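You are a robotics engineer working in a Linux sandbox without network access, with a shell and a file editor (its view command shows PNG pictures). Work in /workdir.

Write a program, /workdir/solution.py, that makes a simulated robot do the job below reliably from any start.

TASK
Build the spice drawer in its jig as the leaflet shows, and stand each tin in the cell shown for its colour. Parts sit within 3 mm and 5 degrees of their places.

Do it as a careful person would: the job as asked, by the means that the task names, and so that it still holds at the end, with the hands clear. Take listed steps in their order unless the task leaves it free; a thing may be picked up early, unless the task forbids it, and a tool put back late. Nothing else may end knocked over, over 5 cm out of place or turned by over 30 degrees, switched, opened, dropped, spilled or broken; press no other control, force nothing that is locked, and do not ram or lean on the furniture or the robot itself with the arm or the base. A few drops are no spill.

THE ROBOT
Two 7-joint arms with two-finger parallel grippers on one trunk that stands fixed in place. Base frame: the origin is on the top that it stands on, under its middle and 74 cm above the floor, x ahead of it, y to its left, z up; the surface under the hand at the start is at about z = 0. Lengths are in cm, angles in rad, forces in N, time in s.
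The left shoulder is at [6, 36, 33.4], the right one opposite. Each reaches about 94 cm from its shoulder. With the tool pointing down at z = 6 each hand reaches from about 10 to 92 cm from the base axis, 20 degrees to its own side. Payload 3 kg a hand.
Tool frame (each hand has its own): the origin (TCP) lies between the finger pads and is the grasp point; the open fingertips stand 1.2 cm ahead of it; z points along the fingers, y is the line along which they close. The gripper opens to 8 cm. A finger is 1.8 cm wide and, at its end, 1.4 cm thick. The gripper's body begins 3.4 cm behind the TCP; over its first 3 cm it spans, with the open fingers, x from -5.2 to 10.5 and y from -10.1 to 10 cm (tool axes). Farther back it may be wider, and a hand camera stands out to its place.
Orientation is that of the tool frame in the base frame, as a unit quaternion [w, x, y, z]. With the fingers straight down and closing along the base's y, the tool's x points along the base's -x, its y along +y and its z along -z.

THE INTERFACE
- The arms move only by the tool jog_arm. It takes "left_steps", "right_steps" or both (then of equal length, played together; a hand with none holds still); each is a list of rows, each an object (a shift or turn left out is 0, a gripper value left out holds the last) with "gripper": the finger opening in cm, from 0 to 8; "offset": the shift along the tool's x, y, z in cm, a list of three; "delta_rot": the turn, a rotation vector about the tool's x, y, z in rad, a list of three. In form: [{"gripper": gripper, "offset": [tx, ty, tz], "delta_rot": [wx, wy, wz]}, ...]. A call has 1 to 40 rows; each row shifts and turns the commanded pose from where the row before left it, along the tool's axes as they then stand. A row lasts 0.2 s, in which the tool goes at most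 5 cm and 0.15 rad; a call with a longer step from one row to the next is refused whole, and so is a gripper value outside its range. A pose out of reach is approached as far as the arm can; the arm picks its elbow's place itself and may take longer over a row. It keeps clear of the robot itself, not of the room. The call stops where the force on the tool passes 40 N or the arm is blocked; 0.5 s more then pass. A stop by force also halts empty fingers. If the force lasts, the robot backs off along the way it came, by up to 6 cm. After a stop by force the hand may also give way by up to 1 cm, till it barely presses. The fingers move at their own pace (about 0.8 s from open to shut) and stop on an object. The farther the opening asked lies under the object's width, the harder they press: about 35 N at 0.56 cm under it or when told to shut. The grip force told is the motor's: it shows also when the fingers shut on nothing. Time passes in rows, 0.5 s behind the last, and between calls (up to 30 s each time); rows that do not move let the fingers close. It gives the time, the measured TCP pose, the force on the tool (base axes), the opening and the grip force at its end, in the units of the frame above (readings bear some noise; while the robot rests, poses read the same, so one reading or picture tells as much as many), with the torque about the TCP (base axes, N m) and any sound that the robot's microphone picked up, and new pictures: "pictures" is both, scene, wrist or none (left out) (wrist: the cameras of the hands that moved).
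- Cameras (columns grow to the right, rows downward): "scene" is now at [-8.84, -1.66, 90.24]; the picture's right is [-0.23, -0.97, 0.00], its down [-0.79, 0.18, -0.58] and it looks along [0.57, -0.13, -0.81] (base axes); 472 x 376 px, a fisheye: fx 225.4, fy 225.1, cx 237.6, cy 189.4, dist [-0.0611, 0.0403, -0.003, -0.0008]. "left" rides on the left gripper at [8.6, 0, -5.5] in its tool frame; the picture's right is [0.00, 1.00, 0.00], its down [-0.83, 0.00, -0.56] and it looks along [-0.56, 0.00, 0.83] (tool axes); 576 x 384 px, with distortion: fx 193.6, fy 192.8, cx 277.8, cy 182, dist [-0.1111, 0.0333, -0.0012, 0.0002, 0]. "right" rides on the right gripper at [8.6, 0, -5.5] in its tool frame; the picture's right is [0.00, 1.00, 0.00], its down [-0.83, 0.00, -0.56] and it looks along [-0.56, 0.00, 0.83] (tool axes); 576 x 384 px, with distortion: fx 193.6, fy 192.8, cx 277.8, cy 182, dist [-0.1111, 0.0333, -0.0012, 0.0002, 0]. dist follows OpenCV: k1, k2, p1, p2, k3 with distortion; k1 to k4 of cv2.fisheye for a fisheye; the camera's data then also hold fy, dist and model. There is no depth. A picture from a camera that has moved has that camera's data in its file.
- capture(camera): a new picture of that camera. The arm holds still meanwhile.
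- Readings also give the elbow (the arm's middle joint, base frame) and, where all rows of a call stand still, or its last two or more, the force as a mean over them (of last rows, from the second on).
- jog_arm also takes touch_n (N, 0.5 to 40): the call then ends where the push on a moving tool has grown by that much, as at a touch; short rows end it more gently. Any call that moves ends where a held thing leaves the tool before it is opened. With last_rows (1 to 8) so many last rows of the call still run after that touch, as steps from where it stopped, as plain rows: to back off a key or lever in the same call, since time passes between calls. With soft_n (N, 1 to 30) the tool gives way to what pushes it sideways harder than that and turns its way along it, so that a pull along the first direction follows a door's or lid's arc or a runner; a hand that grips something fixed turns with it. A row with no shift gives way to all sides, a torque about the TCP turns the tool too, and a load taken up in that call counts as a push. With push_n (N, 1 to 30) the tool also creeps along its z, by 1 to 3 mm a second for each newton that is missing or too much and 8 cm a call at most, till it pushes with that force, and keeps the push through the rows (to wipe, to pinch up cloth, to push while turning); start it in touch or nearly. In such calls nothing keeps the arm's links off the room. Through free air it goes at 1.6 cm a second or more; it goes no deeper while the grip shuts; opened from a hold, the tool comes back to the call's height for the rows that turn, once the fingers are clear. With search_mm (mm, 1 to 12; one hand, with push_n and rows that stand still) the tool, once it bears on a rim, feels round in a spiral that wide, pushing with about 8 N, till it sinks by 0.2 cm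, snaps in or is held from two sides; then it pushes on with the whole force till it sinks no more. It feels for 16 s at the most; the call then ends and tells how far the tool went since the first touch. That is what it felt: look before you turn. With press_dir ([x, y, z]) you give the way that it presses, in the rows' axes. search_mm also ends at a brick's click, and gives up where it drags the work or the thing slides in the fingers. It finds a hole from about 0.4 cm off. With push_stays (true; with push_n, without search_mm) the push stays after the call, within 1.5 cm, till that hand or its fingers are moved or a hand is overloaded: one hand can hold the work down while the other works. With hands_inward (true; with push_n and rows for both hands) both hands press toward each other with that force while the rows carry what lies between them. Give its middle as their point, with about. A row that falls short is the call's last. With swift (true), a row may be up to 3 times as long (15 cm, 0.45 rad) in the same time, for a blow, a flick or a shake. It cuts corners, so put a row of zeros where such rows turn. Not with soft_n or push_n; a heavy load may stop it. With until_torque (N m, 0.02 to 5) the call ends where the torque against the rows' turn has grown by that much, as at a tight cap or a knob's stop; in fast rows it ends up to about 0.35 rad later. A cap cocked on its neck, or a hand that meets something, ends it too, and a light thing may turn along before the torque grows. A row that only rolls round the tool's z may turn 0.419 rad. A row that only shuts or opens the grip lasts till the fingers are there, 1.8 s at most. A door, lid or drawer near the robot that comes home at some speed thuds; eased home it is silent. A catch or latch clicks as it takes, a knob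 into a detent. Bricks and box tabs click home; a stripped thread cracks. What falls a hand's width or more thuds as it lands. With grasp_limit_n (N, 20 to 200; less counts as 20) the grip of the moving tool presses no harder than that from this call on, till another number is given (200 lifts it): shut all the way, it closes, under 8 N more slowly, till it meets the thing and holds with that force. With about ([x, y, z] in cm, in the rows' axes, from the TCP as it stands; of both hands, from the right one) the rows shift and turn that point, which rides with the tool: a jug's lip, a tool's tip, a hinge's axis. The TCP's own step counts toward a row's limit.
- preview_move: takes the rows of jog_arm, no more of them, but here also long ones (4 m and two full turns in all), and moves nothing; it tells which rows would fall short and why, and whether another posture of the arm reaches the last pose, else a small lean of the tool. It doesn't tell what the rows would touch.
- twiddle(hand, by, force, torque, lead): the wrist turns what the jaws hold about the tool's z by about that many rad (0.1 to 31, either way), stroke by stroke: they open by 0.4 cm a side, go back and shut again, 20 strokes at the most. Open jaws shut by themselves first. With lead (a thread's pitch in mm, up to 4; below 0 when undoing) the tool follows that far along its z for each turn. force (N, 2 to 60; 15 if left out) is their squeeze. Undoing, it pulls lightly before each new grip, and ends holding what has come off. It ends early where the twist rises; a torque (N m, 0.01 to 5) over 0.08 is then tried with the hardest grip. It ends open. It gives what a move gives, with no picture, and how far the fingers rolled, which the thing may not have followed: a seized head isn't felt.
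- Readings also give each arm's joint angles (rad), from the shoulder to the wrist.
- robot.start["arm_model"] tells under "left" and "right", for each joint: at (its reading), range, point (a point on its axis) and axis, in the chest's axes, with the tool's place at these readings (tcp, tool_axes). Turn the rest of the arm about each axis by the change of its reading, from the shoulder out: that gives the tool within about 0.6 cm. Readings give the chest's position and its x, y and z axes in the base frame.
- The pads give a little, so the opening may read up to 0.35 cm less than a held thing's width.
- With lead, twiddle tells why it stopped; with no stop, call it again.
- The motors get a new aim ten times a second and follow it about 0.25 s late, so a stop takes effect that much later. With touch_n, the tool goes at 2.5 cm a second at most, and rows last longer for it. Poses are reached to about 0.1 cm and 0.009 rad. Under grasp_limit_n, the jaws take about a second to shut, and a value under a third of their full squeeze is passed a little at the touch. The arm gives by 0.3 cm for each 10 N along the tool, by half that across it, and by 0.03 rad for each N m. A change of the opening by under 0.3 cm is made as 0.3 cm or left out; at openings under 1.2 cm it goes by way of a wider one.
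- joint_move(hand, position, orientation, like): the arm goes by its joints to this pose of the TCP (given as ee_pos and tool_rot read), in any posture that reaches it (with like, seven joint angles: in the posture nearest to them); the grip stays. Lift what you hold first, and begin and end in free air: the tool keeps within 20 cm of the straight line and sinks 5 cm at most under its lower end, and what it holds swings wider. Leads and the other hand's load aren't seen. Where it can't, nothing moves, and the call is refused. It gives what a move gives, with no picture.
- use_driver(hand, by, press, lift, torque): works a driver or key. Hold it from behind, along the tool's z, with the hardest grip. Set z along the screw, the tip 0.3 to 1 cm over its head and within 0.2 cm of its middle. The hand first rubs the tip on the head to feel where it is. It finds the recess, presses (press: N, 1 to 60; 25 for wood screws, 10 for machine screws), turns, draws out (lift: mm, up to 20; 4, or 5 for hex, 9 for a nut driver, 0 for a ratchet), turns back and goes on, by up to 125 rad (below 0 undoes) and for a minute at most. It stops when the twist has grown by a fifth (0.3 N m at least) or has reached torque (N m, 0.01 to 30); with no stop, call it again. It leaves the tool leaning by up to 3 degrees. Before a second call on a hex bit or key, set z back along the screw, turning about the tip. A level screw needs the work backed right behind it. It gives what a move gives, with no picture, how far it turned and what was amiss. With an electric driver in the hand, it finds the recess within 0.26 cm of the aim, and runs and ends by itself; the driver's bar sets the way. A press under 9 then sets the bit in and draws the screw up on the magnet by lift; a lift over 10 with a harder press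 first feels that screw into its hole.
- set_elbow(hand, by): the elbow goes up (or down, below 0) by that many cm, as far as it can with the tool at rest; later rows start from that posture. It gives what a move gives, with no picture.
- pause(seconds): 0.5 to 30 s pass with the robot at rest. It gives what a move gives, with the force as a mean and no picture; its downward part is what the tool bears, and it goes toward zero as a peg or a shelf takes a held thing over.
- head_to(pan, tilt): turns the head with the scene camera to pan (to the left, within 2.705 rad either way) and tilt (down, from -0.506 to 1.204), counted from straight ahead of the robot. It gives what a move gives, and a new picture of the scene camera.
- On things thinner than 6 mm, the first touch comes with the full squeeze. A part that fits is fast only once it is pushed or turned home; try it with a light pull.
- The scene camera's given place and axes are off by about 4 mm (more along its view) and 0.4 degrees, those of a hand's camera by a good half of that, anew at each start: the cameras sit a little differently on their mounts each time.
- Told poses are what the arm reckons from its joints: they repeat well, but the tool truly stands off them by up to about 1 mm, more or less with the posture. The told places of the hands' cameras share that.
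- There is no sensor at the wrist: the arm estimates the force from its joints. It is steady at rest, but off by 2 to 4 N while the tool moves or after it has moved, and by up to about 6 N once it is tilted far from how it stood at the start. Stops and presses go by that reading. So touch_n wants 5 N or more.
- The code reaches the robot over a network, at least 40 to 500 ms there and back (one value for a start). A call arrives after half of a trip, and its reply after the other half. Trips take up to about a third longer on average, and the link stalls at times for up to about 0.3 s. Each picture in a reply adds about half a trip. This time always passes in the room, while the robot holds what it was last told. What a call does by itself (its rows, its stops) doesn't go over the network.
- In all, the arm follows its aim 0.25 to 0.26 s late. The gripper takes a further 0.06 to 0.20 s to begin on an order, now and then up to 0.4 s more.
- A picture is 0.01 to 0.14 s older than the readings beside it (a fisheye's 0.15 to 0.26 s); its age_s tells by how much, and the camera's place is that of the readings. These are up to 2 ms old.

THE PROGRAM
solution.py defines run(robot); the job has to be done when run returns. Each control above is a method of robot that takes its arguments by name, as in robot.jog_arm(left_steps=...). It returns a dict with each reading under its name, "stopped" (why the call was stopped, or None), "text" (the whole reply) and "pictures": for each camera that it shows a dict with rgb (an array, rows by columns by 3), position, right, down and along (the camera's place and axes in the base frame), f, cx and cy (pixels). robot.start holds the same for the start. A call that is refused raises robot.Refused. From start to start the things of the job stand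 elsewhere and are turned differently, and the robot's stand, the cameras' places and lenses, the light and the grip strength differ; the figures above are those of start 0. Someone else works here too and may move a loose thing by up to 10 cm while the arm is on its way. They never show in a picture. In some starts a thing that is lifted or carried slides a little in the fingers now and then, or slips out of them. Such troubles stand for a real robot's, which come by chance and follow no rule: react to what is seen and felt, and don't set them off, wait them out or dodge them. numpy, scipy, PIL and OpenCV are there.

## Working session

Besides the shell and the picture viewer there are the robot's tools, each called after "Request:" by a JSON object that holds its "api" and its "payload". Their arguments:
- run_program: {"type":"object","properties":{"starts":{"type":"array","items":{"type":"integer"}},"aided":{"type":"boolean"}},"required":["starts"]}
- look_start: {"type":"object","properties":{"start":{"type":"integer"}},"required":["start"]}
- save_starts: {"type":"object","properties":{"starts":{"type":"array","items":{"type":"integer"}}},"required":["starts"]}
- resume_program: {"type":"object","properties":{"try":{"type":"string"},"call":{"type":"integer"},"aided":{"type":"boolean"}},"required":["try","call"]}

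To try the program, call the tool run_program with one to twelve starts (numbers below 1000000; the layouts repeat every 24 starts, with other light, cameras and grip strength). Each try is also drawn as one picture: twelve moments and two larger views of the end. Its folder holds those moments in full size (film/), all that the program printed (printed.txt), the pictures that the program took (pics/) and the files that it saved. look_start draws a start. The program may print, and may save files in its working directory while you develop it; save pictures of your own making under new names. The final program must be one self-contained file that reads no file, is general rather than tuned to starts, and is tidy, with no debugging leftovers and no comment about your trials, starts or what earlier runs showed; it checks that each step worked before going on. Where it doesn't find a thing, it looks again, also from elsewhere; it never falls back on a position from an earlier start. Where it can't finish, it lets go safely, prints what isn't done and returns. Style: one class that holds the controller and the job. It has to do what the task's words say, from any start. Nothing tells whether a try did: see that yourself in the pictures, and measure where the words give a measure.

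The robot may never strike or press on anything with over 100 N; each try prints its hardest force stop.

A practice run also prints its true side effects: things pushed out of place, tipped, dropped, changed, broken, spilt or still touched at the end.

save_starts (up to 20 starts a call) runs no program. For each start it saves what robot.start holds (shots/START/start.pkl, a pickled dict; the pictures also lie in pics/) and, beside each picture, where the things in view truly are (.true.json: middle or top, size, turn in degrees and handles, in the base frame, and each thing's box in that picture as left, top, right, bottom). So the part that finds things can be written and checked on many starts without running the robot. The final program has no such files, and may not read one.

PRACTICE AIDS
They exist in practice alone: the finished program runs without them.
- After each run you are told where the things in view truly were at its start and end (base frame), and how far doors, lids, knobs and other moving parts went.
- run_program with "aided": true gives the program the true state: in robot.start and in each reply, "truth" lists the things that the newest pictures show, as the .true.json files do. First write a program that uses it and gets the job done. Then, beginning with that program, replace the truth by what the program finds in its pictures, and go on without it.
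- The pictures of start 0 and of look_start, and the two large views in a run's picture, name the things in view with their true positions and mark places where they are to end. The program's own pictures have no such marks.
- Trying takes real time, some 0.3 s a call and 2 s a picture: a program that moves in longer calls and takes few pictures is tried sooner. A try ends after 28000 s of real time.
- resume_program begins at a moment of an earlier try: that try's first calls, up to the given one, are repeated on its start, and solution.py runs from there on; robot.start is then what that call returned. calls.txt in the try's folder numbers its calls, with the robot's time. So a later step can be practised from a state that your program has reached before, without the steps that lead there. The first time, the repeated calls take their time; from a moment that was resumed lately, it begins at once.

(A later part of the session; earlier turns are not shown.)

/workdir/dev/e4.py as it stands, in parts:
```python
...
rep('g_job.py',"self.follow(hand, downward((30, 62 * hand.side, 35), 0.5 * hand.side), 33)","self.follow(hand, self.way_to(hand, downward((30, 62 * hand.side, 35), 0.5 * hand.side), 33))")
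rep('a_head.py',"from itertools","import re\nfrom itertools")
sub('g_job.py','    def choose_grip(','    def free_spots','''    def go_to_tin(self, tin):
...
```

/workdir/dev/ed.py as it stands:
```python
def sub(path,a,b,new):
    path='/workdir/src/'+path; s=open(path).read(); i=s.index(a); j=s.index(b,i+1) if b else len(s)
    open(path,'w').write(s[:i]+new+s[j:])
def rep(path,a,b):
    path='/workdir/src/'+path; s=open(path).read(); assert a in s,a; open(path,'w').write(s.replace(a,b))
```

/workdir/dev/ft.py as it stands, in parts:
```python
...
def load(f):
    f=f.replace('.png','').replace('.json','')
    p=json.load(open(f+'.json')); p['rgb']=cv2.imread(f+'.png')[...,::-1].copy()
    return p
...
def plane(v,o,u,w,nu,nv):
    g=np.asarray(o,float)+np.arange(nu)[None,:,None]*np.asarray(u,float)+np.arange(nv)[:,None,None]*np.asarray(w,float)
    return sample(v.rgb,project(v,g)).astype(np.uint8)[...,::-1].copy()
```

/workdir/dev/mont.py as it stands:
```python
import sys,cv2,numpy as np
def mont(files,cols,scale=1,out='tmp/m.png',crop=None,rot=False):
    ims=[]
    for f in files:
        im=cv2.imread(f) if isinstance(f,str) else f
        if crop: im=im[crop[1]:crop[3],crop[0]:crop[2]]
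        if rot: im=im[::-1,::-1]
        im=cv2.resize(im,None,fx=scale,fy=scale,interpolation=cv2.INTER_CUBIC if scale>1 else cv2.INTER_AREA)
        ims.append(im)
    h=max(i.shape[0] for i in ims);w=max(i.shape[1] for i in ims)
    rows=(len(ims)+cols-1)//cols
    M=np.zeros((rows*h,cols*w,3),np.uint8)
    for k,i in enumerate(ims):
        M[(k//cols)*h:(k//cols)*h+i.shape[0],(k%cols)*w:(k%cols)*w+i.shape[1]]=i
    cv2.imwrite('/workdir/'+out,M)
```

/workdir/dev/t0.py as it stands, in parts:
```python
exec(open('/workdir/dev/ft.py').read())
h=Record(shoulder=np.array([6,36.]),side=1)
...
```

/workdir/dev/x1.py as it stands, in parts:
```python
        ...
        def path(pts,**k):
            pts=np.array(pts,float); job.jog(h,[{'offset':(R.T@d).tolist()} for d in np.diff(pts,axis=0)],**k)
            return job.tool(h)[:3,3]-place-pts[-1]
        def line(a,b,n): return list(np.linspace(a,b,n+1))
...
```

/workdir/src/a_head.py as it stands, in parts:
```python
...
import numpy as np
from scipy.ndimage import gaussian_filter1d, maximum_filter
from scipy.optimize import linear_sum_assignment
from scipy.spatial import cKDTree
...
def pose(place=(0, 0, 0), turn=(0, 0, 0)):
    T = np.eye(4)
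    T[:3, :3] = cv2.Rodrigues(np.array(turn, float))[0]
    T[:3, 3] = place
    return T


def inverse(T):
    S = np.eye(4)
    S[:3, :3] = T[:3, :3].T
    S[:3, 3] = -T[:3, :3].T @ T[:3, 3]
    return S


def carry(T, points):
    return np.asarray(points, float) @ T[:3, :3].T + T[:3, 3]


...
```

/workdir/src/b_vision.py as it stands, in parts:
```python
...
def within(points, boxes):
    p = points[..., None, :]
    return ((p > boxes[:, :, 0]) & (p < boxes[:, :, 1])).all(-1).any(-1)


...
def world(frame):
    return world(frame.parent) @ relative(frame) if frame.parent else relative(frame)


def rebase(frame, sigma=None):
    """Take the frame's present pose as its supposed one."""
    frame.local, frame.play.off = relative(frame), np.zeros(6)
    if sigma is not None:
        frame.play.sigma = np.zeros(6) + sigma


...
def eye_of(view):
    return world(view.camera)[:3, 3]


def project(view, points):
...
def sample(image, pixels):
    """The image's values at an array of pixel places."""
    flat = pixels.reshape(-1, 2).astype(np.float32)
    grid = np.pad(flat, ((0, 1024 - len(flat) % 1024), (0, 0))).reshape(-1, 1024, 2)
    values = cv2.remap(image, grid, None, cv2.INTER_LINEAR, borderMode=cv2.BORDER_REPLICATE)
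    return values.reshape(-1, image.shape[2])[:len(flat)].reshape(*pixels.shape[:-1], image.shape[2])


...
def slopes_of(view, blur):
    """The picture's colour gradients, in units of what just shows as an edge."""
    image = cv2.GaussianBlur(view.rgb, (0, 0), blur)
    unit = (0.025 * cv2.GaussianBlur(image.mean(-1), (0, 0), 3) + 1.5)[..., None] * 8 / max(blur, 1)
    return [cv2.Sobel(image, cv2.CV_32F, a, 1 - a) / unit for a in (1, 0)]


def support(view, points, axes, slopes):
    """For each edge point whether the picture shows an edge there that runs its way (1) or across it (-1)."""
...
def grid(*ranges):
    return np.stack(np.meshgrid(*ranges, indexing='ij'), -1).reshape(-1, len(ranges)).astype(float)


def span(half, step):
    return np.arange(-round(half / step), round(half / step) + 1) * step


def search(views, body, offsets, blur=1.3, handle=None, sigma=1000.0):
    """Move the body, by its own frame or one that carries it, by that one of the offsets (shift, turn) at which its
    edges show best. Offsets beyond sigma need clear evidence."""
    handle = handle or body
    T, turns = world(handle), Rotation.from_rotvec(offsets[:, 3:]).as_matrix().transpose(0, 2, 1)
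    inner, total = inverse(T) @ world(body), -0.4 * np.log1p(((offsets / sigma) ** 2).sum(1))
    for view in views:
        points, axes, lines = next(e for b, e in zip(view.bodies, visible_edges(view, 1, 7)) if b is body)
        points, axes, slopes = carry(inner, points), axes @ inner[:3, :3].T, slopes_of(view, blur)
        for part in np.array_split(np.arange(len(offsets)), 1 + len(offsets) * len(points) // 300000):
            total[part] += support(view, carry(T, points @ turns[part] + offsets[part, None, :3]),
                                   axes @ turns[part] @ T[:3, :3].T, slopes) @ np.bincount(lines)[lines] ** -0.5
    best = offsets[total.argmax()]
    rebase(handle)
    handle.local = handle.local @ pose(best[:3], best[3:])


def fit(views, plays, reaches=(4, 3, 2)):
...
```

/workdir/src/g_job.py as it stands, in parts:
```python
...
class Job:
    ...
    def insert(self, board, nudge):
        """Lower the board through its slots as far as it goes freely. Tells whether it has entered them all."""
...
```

```bash
cd /workdir; grep -h "DROP\|SITE\|TROUBLE\|Error" runs/025_start*/trace.txt | grep -v "slipped" | cut -c1-260
```

```text
#108 DROP right side [43.37 17.1  15.02]
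SITE right side [44.33 16.97 10.4 ] 4 []
#134 DROP short divider 4 [36.88 54.22 14.95]
SITE short divider 4 [34.76 54.22 11.94] 4 [('short divider', [29.0, 56.8, 2.4], 0.0, 9, [0.6, 4.2]), ('short divider', [33.6, 58.3, 2.1], 0.0, 36, [0.5, 3.8]), ('short divider', [45.9, 56.9, 2.4], 0.0, 7, [0.6, 4.2])]
#158 DROP tin for cell 6 [44.24  2.81 16.49]
SITE tin for cell 6 [44.23  2.79  9.85] 4 [('short divider', [29.0, 56.8, 2.4], 0.0, 9, [0.6, 4.2]), ('short divider', [33.6, 58.3, 2.1], 0.0, 36, [0.5, 3.8]), ('short divider', [45.9, 56.9, 2.4], 0.0, 7, [0.6, 4.2]), ('juniper tin', [37.3, -4.3, 2.3], -149.0,
#182 DROP tin for cell 3 [24.95  4.79 24.51]
SITE tin for cell 3 [24.95  4.75 17.6 ] 4 [('short divider', [29.0, 56.8, 2.4], 0.0, 9, [0.6, 4.2]), ('short divider', [33.6, 58.3, 2.1], 0.0, 36, [0.5, 3.8]), ('short divider', [45.9, 56.9, 2.4], 0.0, 7, [0.6, 4.2]), ('turmeric tin', [19.8, -1.5, 2.3], 166.0,
#206 DROP tin for cell 5 [ 42.29 -11.36  16.46]
SITE tin for cell 5 [ 42.26 -11.4    9.83] 4 [('short divider', [29.0, 56.8, 2.4], 0.0, 9, [0.6, 4.2]), ('short divider', [33.6, 58.3, 2.1], 0.0, 36, [0.5, 3.8]), ('short divider', [45.9, 56.9, 2.4], 0.0, 7, [0.6, 4.2]), ('turmeric tin', [19.8, -1.5, 2.3], 166
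#217 DROP short divider 1 [51.7  36.19 14.93]
SITE short divider 1 [49.6  36.3  11.92] 4 [('short divider', [48.3, 39.8, 2.4], 0.0, 9, [0.6, 4.2])]
#253 DROP short divider 4 [43.27 18.82 14.99]
SITE short divider 4 [41.16 18.89 12.01] 4 [('short divider', [48.3, 39.8, 2.4], 0.0, 9, [0.6, 4.2])]
#279 DROP tin for cell 4 [14.92 -8.73 24.51]
SITE tin for cell 4 [14.85 -8.76 17.76] 4 [('short divider', [48.3, 39.8, 2.4], 0.0, 9, [0.6, 4.2]), ('pepper tin', [10.3, -3.9, 2.3], 29.0, 90, [-0.6, 5.3])]
#303 DROP tin for cell 6 [45.41 -1.1  16.59]
SITE tin for cell 6 [45.41 -1.08  9.74] 4 [('short divider', [48.3, 39.8, 2.4], 0.0, 9, [0.6, 4.2]), ('pepper tin', [10.3, -3.9, 2.3], 29.0, 90, [-0.6, 5.3]), ('juniper tin', [44.3, -0.9, 3.1], 1.0, 90, [0.2, 6.0])]
#327 DROP tin for cell 8 [42.55 -3.29 16.64]
SITE tin for cell 8 [42.55 -3.11  9.97] 4 [('short divider', [48.3, 39.8, 2.4], 0.0, 9, [0.6, 4.2]), ('pepper tin', [10.3, -3.9, 2.3], 29.0, 90, [-0.6, 5.3]), ('juniper tin', [44.3, -0.9, 3.1], 1.0, 90, [0.2, 6.0])]
#183 DROP front long divider [39.34 37.85 15.  ]
SITE front long divider [39.34 37.88 12.02] 4 [('long divider', [38.2, 37.1, 2.1], -12.0, 90, [1.8, 2.4])]
#219 DROP short divider 4 [41.63 38.47 14.9 ]
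SITE short divider 4 [39.46 38.48 11.94] 4 [('long divider', [38.2, 37.1, 2.1], -12.0, 90, [1.8, 2.4]), ('short divider', [37.8, 40.9, 2.1], 0.0, 36, [0.5, 3.8])]
#243 DROP tin for cell 6 [40.77 13.48 16.46]
SITE tin for cell 6 [40.79 13.45  9.8 ] 4 [('drawer back', [47.6, 7.0, 3.4], -90.0, 1, [0.8, 6.0]), ('long divider', [38.2, 37.1, 2.1], -12.0, 90, [1.8, 2.4]), ('short divider', [37.8, 40.9, 2.1], 0.0, 36, [0.5, 3.8]), ('juniper tin', [44.6, 7.9, 6.1], 45.0, 4
#269 DROP tin for cell 2 [44.53 12.94 13.99]
SITE tin for cell 2 [44.52 12.88  7.42] 4 [('drawer back', [47.6, 7.0, 3.4], -90.0, 1, [0.8, 6.0]), ('long divider', [38.2, 37.1, 2.1], -12.0, 90, [1.8, 2.4]), ('short divider', [37.8, 40.9, 2.1], 0.0, 36, [0.5, 3.8]), ('sage tin', [44.8, 13.6, 6.5], -58.0, 26
#297 DROP tin for cell 8 [ 48.01 -21.37  16.46]
SITE tin for cell 8 [ 48.04 -21.35   9.72] 4 [('drawer back', [47.6, 7.0, 3.4], -90.0, 1, [0.8, 6.0]), ('long divider', [38.2, 37.1, 2.1], -12.0, 90, [1.8, 2.4]), ('short divider', [37.8, 40.9, 2.1], 0.0, 36, [0.5, 3.8]), ('sage tin', [44.8, 13.6, 6.5], -58.0,
#75 DROP left side [38.92 32.25 15.  ]
SITE left side [39.9  32.27 10.36] 4 [('drawer side', [41.8, 30.7, 2.7], -6.0, 90, [0.7, 4.6])]
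#99 DROP short divider 4 [31.16 60.65 12.02]
SITE short divider 4 [29.08 60.65  9.02] 4 [('drawer side', [41.8, 30.7, 2.7], -6.0, 90, [0.7, 4.6])]
SITE tin for cell 4 [24.95 11.11 17.58] 4 [('drawer side', [41.8, 30.7, 2.7], -6.0, 90, [0.7, 4.6]), ('pepper tin', [23.6, 11.4, 2.4], -56.0, 88, [-0.4, 5.3])]
#150 DROP tin for cell 5 [45.03  1.68 16.45]
SITE tin for cell 5 [45.06  1.59  9.8 ] 4 [('drawer side', [41.8, 30.7, 2.7], -6.0, 90, [0.7, 4.6]), ('pepper tin', [23.6, 11.4, 2.4], -56.0, 88, [-0.4, 5.3]), ('mace tin', [45.6, -7.6, 2.3], 180.0, 90, [-0.1, 4.8])]
#176 DROP tin for cell 2 [ 40.6  -27.74  16.46]
SITE tin for cell 2 [ 40.6  -27.6    9.56] 4 [('drawer side', [41.8, 30.7, 2.7], -6.0, 90, [0.7, 4.6]), ('pepper tin', [23.6, 11.4, 2.4], -56.0, 88, [-0.4, 5.3]), ('mace tin', [45.6, -7.6, 2.3], 180.0, 90, [-0.1, 4.8])]
#67 DROP left side [38.72 12.35 13.71]
SITE left side [39.78 12.36  9.04] 4 [('drawer side', [39.6, 12.3, 4.3], 0.0, 5, [0.8, 7.8])]
#103 DROP short divider 4 [39.91 36.76 15.01]
SITE short divider 4 [37.74 36.65 12.  ] 4 [('drawer side', [39.6, 12.3, 4.3], 0.0, 5, [0.8, 7.8]), ('short divider', [29.0, 36.8, 2.4], 0.0, 9, [0.6, 4.2]), ('short divider', [36.4, 38.3, 2.1], 0.0, 36, [0.5, 3.8]), ('short divider', [45.9, 36.8, 2.4], 0.0, 9
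#129 DROP tin for cell 3 [38.97 -5.9  24.52]
SITE tin for cell 3 [38.92 -5.95 17.85] 4 [('drawer side', [39.6, 12.3, 4.3], 0.0, 5, [0.8, 7.8]), ('short divider', [29.0, 36.8, 2.4], 0.0, 9, [0.6, 4.2]), ('short divider', [36.4, 38.3, 2.1], 0.0, 36, [0.5, 3.8]), ('short divider', [45.9, 36.8, 2.4], 0.0, 9,
#155 DROP tin for cell 6 [38.14  9.08 24.53]
SITE tin for cell 6 [38.18  9.02 17.61] 4 [('drawer side', [39.6, 12.3, 4.3], 0.0, 5, [0.8, 7.8]), ('short divider', [29.0, 36.8, 2.4], 0.0, 9, [0.6, 4.2]), ('short divider', [36.4, 38.3, 2.1], 0.0, 36, [0.5, 3.8]), ('short divider', [45.9, 36.8, 2.4], 0.0, 9,
#183 DROP tin for cell 1 [ 41.49 -51.89  16.47]
SITE tin for cell 1 [ 41.47 -51.89   9.87] 4 [('drawer side', [39.6, 12.3, 4.3], 0.0, 5, [0.8, 7.8]), ('short divider', [29.0, 36.8, 2.4], 0.0, 9, [0.6, 4.2]), ('short divider', [36.4, 38.3, 2.1], 0.0, 36, [0.5, 3.8]), ('short divider', [45.9, 36.8, 2.4], 0.0,
#227 DROP short divider 2 [46.84 30.28 15.15]
SITE short divider 2 [44.8  30.31 12.14] 4 [('short divider', [46.3, 33.0, 6.1], 2.0, 88, [4.0, 8.2])]
#253 DROP short divider 4 [41.77 52.54 14.88]
SITE short divider 4 [39.63 52.62 11.89] 4 [('short divider', [46.3, 33.0, 6.1], 2.0, 88, [4.0, 8.2])]
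#277 DROP tin for cell 7 [43.05 12.95 16.52]
SITE tin for cell 7 [43.08 12.97  9.64] 4 [('short divider', [46.3, 33.0, 6.1], 2.0, 88, [4.0, 8.2]), ('salt tin', [45.5, 3.4, 2.3], -155.0, 90, [-0.5, 5.1])]
#301 DROP tin for cell 4 [43.71 17.74 16.5 ]
SITE tin for cell 4 [43.65 17.76  9.9 ] 4 [('short divider', [46.3, 33.0, 6.1], 2.0, 88, [4.0, 8.2]), ('pepper tin', [39.7, 7.0, 4.0], -62.0, 21, [-0.1, 8.1]), ('salt tin', [48.9, 3.2, 2.3], 18.0, 90, [-0.9, 5.5])]
#325 DROP tin for cell 1 [39.42 22.1  24.55]
SITE tin for cell 1 [39.39 22.03 17.64] 4 [('short divider', [46.3, 33.0, 6.1], 2.0, 88, [4.0, 8.2]), ('paprika tin', [38.6, 23.4, 3.1], 180.0, 90, [0.1, 6.1]), ('pepper tin', [39.7, 7.0, 4.0], -62.0, 21, [-0.1, 8.1]), ('salt tin', [48.9, 3.2, 2.3], 18.0, 90, 
#128 DROP back [47.59  2.   10.85]
SITE back [47.58  1.94  6.25] 4 []
#160 TROUBLE the short divider 4 is not between the fingers
#171 DROP tin for cell 1 [ 24.57 -44.4   16.49]
SITE tin for cell 1 [ 25.11 -44.62   9.7 ] 4 []
#195 DROP tin for cell 7 [32.71 -2.47 24.64]
SITE tin for cell 7 [32.76 -2.41 17.76] 4 [('salt tin', [37.3, -3.1, 3.1], 106.0, 90, [0.2, 6.0])]
#221 DROP tin for cell 9 [38.27 -4.02 13.37]
SITE tin for cell 9 [38.27 -3.99  6.79] 4 [('salt tin', [33.8, 9.4, 3.1], 106.0, 90, [-0.1, 6.2])]
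#137 DROP back [45.71 22.35 15.04]
SITE back [45.69 22.38 10.36] 4 [('drawer back', [48.0, 26.5, 5.8], -52.0, 106, [2.1, 9.4]), ('long divider', [37.7, 39.8, 2.4], 0.0, 8, [0.6, 4.2])]
#173 DROP short divider 4 [40.67 40.79 15.01]
SITE short divider 4 [38.5  40.79 11.88] 4 [('drawer back', [48.0, 26.5, 5.8], -52.0, 106, [2.1, 9.4]), ('long divider', [37.7, 39.8, 2.4], 0.0, 8, [0.6, 4.2])]
SITE tin for cell 1 [17.04 -5.1   9.83] 4 [('drawer back', [48.0, 26.5, 5.8], -52.0, 106, [2.1, 9.4]), ('long divider', [37.7, 39.8, 2.4], 0.0, 8, [0.6, 4.2])]
#221 DROP tin for cell 2 [ 33.38 -17.04  16.48]
SITE tin for cell 2 [ 33.43 -16.97   9.92] 4 [('drawer back', [48.0, 26.5, 5.8], -52.0, 106, [2.1, 9.4]), ('long divider', [37.7, 39.8, 2.4], 0.0, 8, [0.6, 4.2])]
#245 DROP tin for cell 5 [44.37 -4.85 13.98]
SITE tin for cell 5 [44.28 -4.91  7.36] 4 [('drawer back', [48.0, 26.5, 5.8], -52.0, 106, [2.1, 9.4]), ('long divider', [37.7, 39.8, 2.4], 0.0, 8, [0.6, 4.2])]
#161 DROP rear long divider [41.41 15.09 15.11]
SITE rear long divider [41.41 15.2  12.18] 4 [('long divider', [39.4, 15.7, 4.8], -78.0, 93, [0.8, 8.8])]
#198 DROP short divider 4 [40.73 40.57 15.03]
SITE short divider 4 [38.54 40.61 12.07] 4 [('long divider', [39.4, 15.7, 4.8], -78.0, 93, [0.8, 8.8]), ('long divider', [37.5, 43.2, 2.4], 0.0, 6, [0.6, 4.2]), ('short divider', [39.3, 44.6, 2.1], 0.0, 36, [0.5, 3.8])]
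#224 DROP tin for cell 2 [ 43.47 -38.01  16.52]
SITE tin for cell 2 [ 43.46 -38.02   9.9 ] 4 [('long divider', [39.4, 15.7, 4.8], -78.0, 93, [0.8, 8.8]), ('long divider', [37.5, 43.2, 2.4], 0.0, 6, [0.6, 4.2]), ('short divider', [39.3, 44.6, 2.1], 0.0, 36, [0.5, 3.8]), ('sage tin', [43.2, -45.4, 2.3], -170.
#243 TROUBLE the tin for cell 7 is not where it stood
SITE tin for cell 7 [ 50.58 -25.08  -0.  ] 4 [('long divider', [39.4, 15.7, 4.8], -78.0, 93, [0.8, 8.8]), ('long divider', [37.5, 43.2, 2.4], 0.0, 6, [0.6, 4.2]), ('short divider', [39.3, 44.6, 2.1], 0.0, 36, [0.5, 3.8]), ('sage tin', [43.2, -45.4, 2.3], -170.
#265 DROP tin for cell 10 [ 38.01 -27.72  16.53]
SITE tin for cell 10 [ 38.01 -27.7    9.92] 4 [('long divider', [39.4, 15.7, 4.8], -78.0, 93, [0.8, 8.8]), ('long divider', [37.5, 43.2, 2.4], 0.0, 6, [0.6, 4.2]), ('short divider', [39.3, 44.6, 2.1], 0.0, 36, [0.5, 3.8]), ('sage tin', [43.2, -45.4, 2.3], -170
#181 DROP front long divider [39.57 20.74 15.  ]
SITE front long divider [39.65 20.72 12.06] 4 []
#217 DROP short divider 4 [42.2  31.99 14.96]
SITE short divider 4 [40.09 32.04 11.92] 4 [('short divider', [29.0, 37.2, 2.4], 0.0, 7, [0.6, 4.2]), ('short divider', [38.2, 36.5, 3.5], 0.0, 21, [1.7, 5.3]), ('short divider', [45.9, 37.2, 2.4], 0.0, 7, [0.6, 4.2])]
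#243 DROP tin for cell 6 [ 45.18 -11.01  16.49]
SITE tin for cell 6 [ 45.25 -11.04   9.81] 4 [('short divider', [29.0, 37.2, 2.4], 0.0, 7, [0.6, 4.2]), ('short divider', [38.2, 36.5, 3.5], 0.0, 21, [1.7, 5.3]), ('short divider', [45.9, 37.2, 2.4], 0.0, 7, [0.6, 4.2]), ('juniper tin', [43.2, -14.7, 6.0], -55
#267 DROP tin for cell 4 [ 45.9  -16.55  16.38]
SITE tin for cell 4 [ 45.94 -16.49   9.78] 4 [('short divider', [29.0, 37.2, 2.4], 0.0, 7, [0.6, 4.2]), ('short divider', [38.2, 36.5, 3.5], 0.0, 21, [1.7, 5.3]), ('short divider', [45.9, 37.2, 2.4], 0.0, 7, [0.6, 4.2]), ('pepper tin', [47.4, -27.8, 2.3], -173
#291 DROP tin for cell 9 [ 51.45 -39.13  16.52]
SITE tin for cell 9 [ 51.52 -39.16   9.88] 4 [('short divider', [29.0, 37.2, 2.4], 0.0, 7, [0.6, 4.2]), ('short divider', [38.2, 36.5, 3.5], 0.0, 21, [1.7, 5.3]), ('short divider', [45.9, 37.2, 2.4], 0.0, 7, [0.6, 4.2]), ('pepper tin', [47.4, -27.8, 2.3], -173
#290 DROP rear long divider [41.84 17.82 14.86]
SITE rear long divider [41.81 17.88 11.88] 4 [('long divider', [44.2, 22.2, 6.3], -76.0, 90, [6.0, 6.6])]
#326 DROP short divider 4 [42.62 35.77 14.96]
SITE short divider 4 [40.41 35.77 11.97] 4 [('long divider', [44.2, 22.2, 6.3], -76.0, 90, [6.0, 6.6]), ('short divider', [38.4, 39.0, 2.1], 5.0, 90, [1.8, 2.4])]
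#352 DROP tin for cell 8 [ 43.39 -30.96  16.48]
SITE tin for cell 8 [ 43.4  -30.97   9.87] 4 [('long divider', [44.2, 22.2, 6.3], -76.0, 90, [6.0, 6.6]), ('short divider', [38.4, 39.0, 2.1], 5.0, 90, [1.8, 2.4])]
#379 DROP tin for cell 4 [44.28  1.   10.57]
SITE tin for cell 4 [44.28  0.99  3.88] 4 [('long divider', [44.2, 22.2, 6.3], -76.0, 90, [6.0, 6.6]), ('short divider', [38.4, 39.0, 2.1], 5.0, 90, [1.8, 2.4])]
#407 DROP tin for cell 10 [ 31.5  -24.3   16.59]
SITE tin for cell 10 [ 31.47 -24.31   9.65] 4 [('long divider', [44.2, 22.2, 6.3], -76.0, 90, [6.0, 6.6]), ('short divider', [38.4, 39.0, 2.1], 5.0, 90, [1.8, 2.4])]
```

```bash
cd /workdir/dev && cat > sites.py <<'E'
exec(open('/workdir/dev/ft.py').read())
def all_sites(pat='02[5-9]'):
    out=[]
    for f in sorted(glob.glob(f'/workdir/runs/{pat}_start*/sites.pkl')):
        for k,s in enumerate(pickle.load(open(f,'rb'))):
            s['id']=f.split('/')[-2].replace('start','')+'.%d'%k
            s['thing']=next(t for t in s['boards']+s['tins'] if t.name==s['name'])
            out.append(s)
    return out
def floats(s):
    for v in s['views']: v.rgb=v.rgb.astype(np.float32)
def ortho(v,c,z,half=18,ppc=10):
    n=int(2*half*ppc)
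    return plane(v,(c[0]+half,c[1]+half,z),(0,-1/ppc,0),(-1/ppc,0,0),n,n)
E
cat > p1.py <<'E'
exec(open('/workdir/dev/sites.py').read())
S=[s for s in all_sites() if ('tin' in s['name'])==(sys.argv[1]=='t')]
ims=[]
for s in S[int(sys.argv[2]):int(sys.argv[3])]:
    floats(s); im=ortho(s['views'][int(sys.argv[4])],s['thing'].lost[:3,3],3,19,10)
    cv2.putText(im,s['id']+' '+s['name'],(5,20),0,.6,(0,255,255),2); ims.append(im)
mont(ims,4,1); print(len(S))
E
python p1.py b 0 12 0 && cp ../tmp/m.png ../tmp/a.png && python p1.py b 12 24 0
```

```text
21
21
```

View /workdir/tmp/a.png

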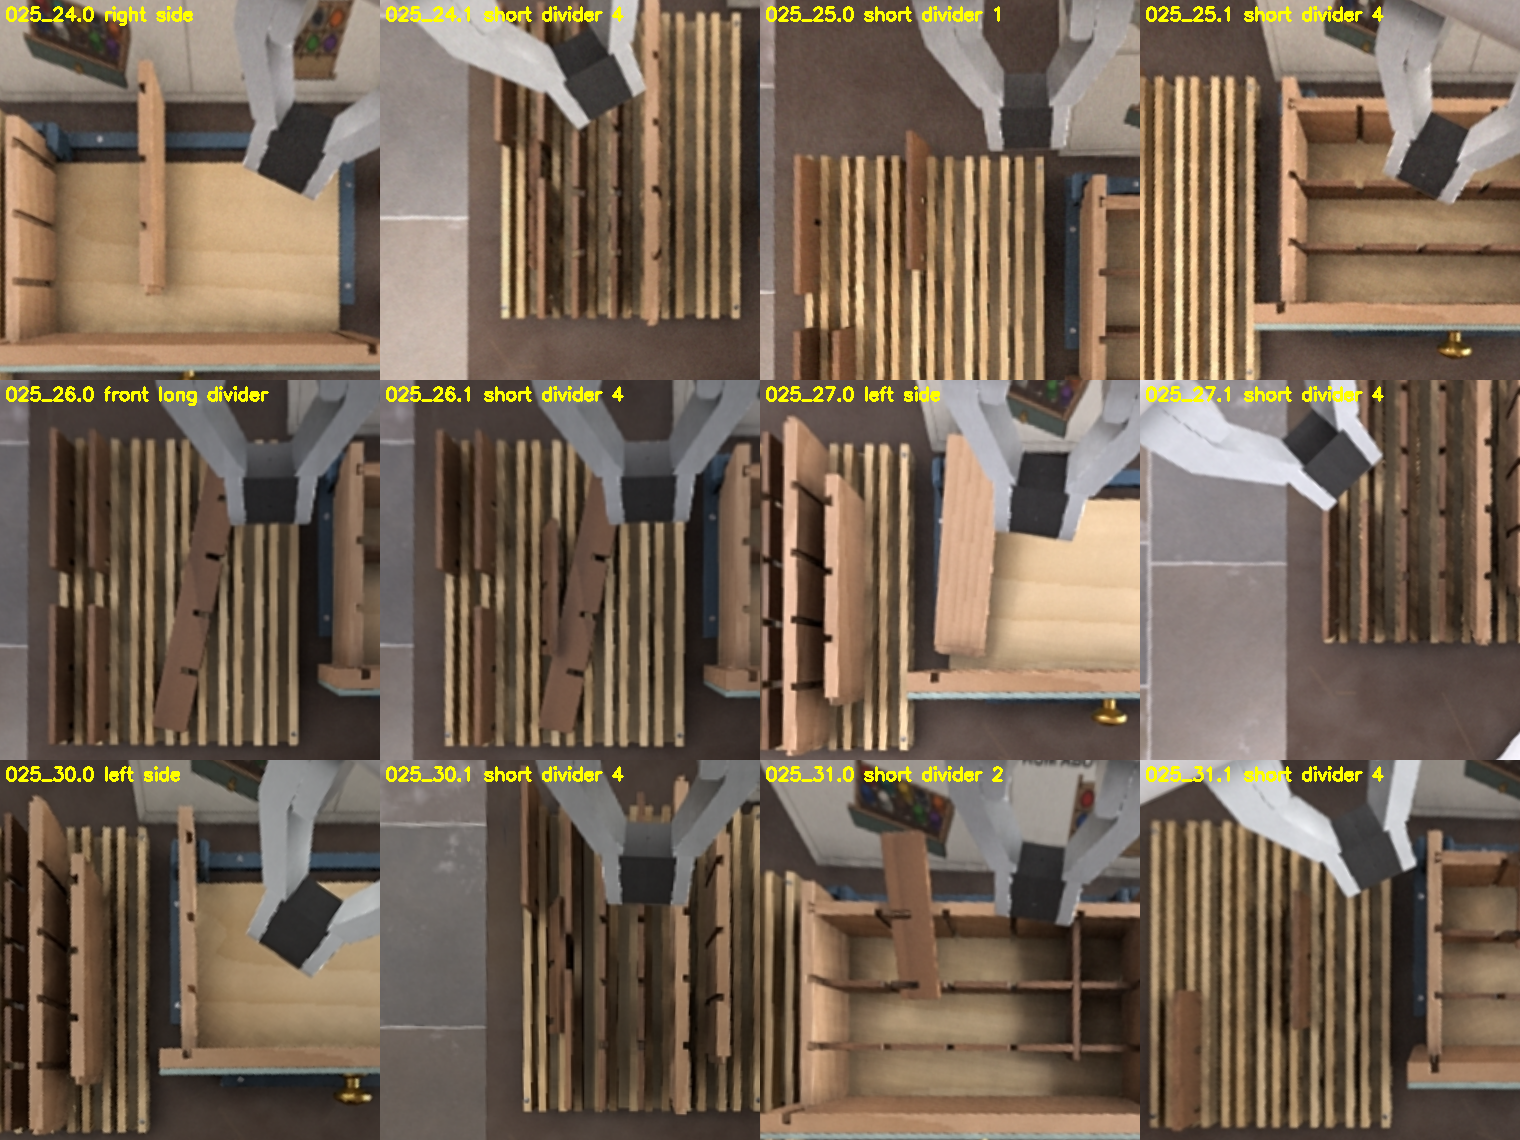

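View /workdir/tmp/m.png

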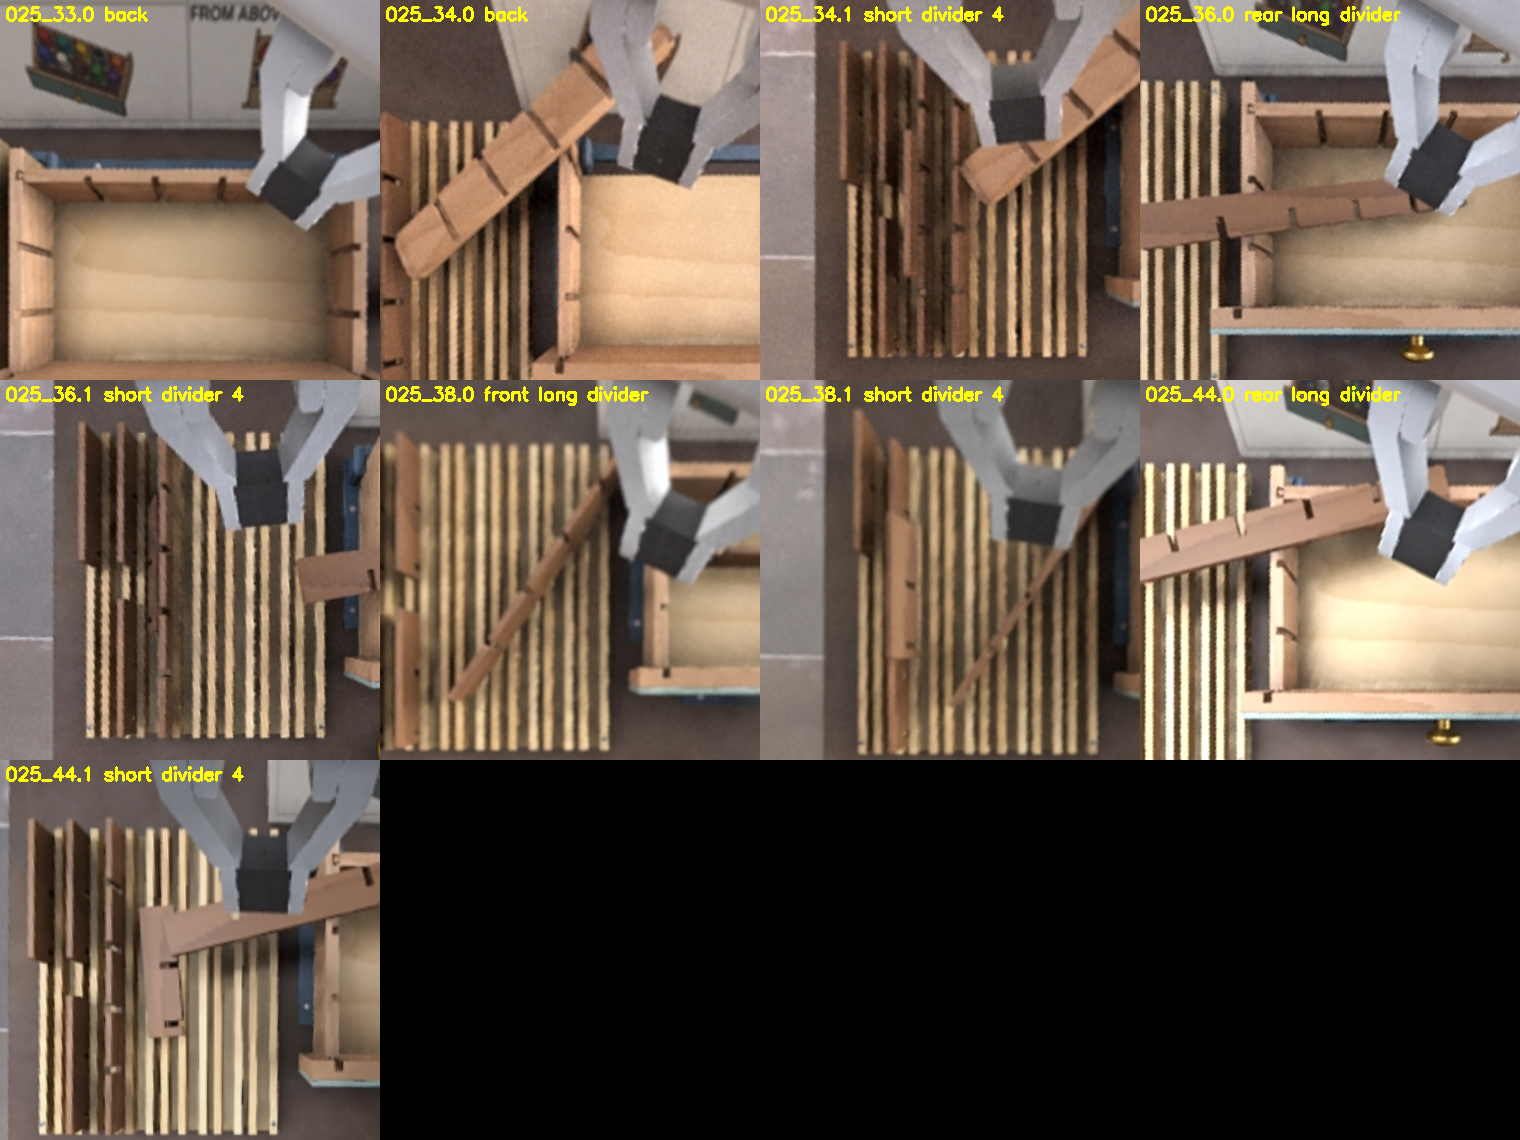

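```bash
cd /workdir && python - <<'E'
import sys; sys.path.insert(0,'dev')
from ed import *
rep('b_vision.py','''    rebase(handle)
    handle.local = handle.local @ pose(best[:3], best[3:])
''','''    rebase(handle)
    handle.local = handle.local @ pose(best[:3], best[3:])
    return total.max()
''')
rep('a_head.py','maximum_filter\n','maximum_filter, uniform_filter1d\n')
E
cat > src/f_fallen.py <<'E'


# ---------------------------------------------------------------- a board that has fallen

def straight_runs(view, centre, length, count=130):
    """The clearest straight edges around a place: for each, where the rays to its ends pass the place's height."""
    slopes, plane = slopes_of(view, 1.0), grid(span(18, 1), span(15, 0.1), [0])
    frames = np.array([pose(centre, (0, 0, angle)) for angle in np.arange(0, np.pi, 0.03)])
    shown = np.array([support(view, carry(T, plane), T[:3, 0], slopes).reshape(37, -1) for T in frames])
    shown = uniform_filter1d(shown, length + 1, axis=1, mode='constant')
    shown = (shown * (shown == maximum_filter(shown, (5, 2 * length + 1, 3), mode='wrap'))).reshape(len(frames), -1)
    return [carry(frames[k // len(plane)], plane[k % len(plane)] + np.outer((-length / 2, length / 2), (1, 0, 0)))
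            for k in np.argsort(-shown.ravel())[:count]]


def lines_in_space(views, centre, length):
    """Straight edges that all these views agree on, as pairs of ends, the clearest first."""
    middle, slope = grid(np.arange(1.0, 11, 0.2), np.sinh(span(1.9, 0.21))).T
    heights, parts = np.c_[middle - slope, middle + slope][..., None], np.linspace(0, 1, 8)[:, None]
    slopes, lines = [slopes_of(view, 1.2) for view in views], []
    for view in views:
        eye = eye_of(view)
        for run in straight_runs(view, centre, length):
            ends = eye + (run - eye) * (heights - eye[2]) / (centre[2] - eye[2])
            ways = ends[:, 1:] - ends[:, :1]
            scores = sum(support(other, ends[:, :1] + parts * ways, ways / length, s).mean(1)
                         for other, s in zip(views, slopes) if other is not view)
            lines.append((scores.max(), ends[scores.argmax()]))
    return [ends for _, ends in sorted(lines, key=lambda line: -line[0])]


def each(poses, points):
    """The points carried by each of the poses."""
    return points @ poses[:, :3, :3].transpose(0, 2, 1) + poses[:, None, :3, 3]


def plank_scores(views, board, poses, xs):
    """For each pose of a board how well a stretch of it suits the views: long edges that show, plain faces between."""
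    scores, half, axes = np.zeros(len(poses)), board.thick / 2, poses[:, None, :3, 0]
    for view in views:
        _, y, z = ((eye_of(view) - poses[:, :3, 3])[:, None] @ poses[:, :3, :3])[:, 0].T
        for side, up in product((-1, 1), (0, 1)):
            shown = support(view, each(poses, grid(xs, [side * half], [up * board.height])), axes, view.slopes).mean(1)
            scores += (shown - 0.1) * ((side * y > half) | (z > board.height if up else z < 0))
        for side in (-1, 1):
            face = each(poses, grid(xs, [side * half], np.linspace(0.6, board.height - 0.6, 5)))
            marks = np.linalg.norm(np.concatenate([sample(s, project(view, face)) for s in view.slopes], -1), axis=-1)
            scores -= 2 * (marks ** 2 / (marks ** 2 + 9)).mean(1) * (side * y / np.hypot(y, z) * 2).clip(0, 1)
    return scores / len(views)
E
cat > dev/p2.py <<'E'
exec(open('/workdir/dev/sites.py').read())
S=[s for s in all_sites() if 'tin' not in s['name']]
def solid(s,P,pad):
    fr=[s['jig']]+[t.frame for t in s['boards'] if t.frame]
    return np.any([within(carry(inverse(world(f)),P),f.shape.blocks+[-pad,pad]) for f in fr],0)
def true_of(s):
    b=s['thing']; kind={20:'side',30:'back' if b.thick>1 else 'long',13:'short'}[int(2*b.half)]
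    others=[carry(world(t.frame),(0,0,t.height/2)) for t in s['boards'] if t.frame]
    c=[t for t in s['truth'] if kind in t['name'] and min(np.linalg.norm(np.array(t['centre'])-o) for o in others)>1.5]
    return min(c,key=lambda t:np.linalg.norm(t['centre'][:2]-b.lost[:2,3])) if c else None
if sys.argv[0].endswith('p2.py'):
  for s in S[int(sys.argv[1])::2]:
    floats(s); b=s['thing']; t0=time.process_time()
    L=lines_in_space(s['views'],np.r_[b.lost[:2,3],4],10 if b.half<10 else 14)
    pickle.dump(L,open(f"/workdir/tmp/L_{s['id']}.pkl",'wb'))
    t=true_of(s); print(s['id'],b.name,'%.0fs'%(time.process_time()-t0),t and (t['centre'],t['yaw'],t['tilt'],t['foot_top_z']),flush=True)
E
cd dev; export OMP_NUM_THREADS=1 OPENBLAS_NUM_THREADS=1; (python p2.py 0 & python p2.py 1; wait)
```

```text
025_24.1 short divider 4 4s ([33.6, 58.3, 2.1], 0.0, 36, [0.5, 3.8])
025_24.0 right side 4s ([44.4, 20.6, 3.4], 0.0, 180, [0.8, 6.0])
025_25.1 short divider 4 5s ([41.1, 23.4, 2.5], -1.0, 0, [0.7, 4.3])
025_25.0 short divider 1 5s ([48.3, 39.8, 2.4], 0.0, 9, [0.6, 4.2])
025_26.0 front long divider 5s ([38.2, 37.1, 2.1], -12.0, 90, [1.8, 2.4])
025_26.1 short divider 4 5s ([37.8, 40.9, 2.1], 0.0, 36, [0.5, 3.8])
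025_27.0 left side 5s ([41.8, 30.7, 2.7], -6.0, 90, [0.7, 4.6])
025_27.1 short divider 4 5s ([29.1, 60.7, 2.4], 0.0, 0, [0.6, 4.2])
025_30.1 short divider 4 5s ([36.4, 38.3, 2.1], 0.0, 36, [0.5, 3.8])
025_30.0 left side 5s ([39.6, 12.3, 4.3], 0.0, 5, [0.8, 7.8])
025_31.1 short divider 4 5s ([38.7, 55.6, 2.4], 0.0, 0, [0.6, 4.2])
025_31.0 short divider 2 5s ([46.3, 33.0, 6.1], 2.0, 88, [4.0, 8.2])
025_34.0 back 5s ([48.0, 26.5, 5.8], -52.0, 106, [2.1, 9.4])
025_33.0 back 5s ([47.6, 2.0, 3.4], -90.0, 0, [0.8, 6.0])
025_36.0 rear long divider 5s ([39.4, 15.7, 4.8], -78.0, 93, [0.8, 8.8])
025_34.1 short divider 4 5s None
025_38.0 front long divider 5s ([39.6, 22.9, 3.6], -34.0, 0, [1.8, 5.4])
025_44.0 rear long divider 5s ([44.2, 22.2, 6.3], -76.0, 90, [6.0, 6.6])
025_36.1 short divider 4 5s ([39.3, 44.6, 2.1], 0.0, 36, [0.5, 3.8])
025_38.1 short divider 4 5s ([38.2, 36.5, 3.5], 0.0, 21, [1.7, 5.3])
025_44.1 short divider 4 5s ([38.4, 39.0, 2.1], 5.0, 90, [1.8, 2.4])
```

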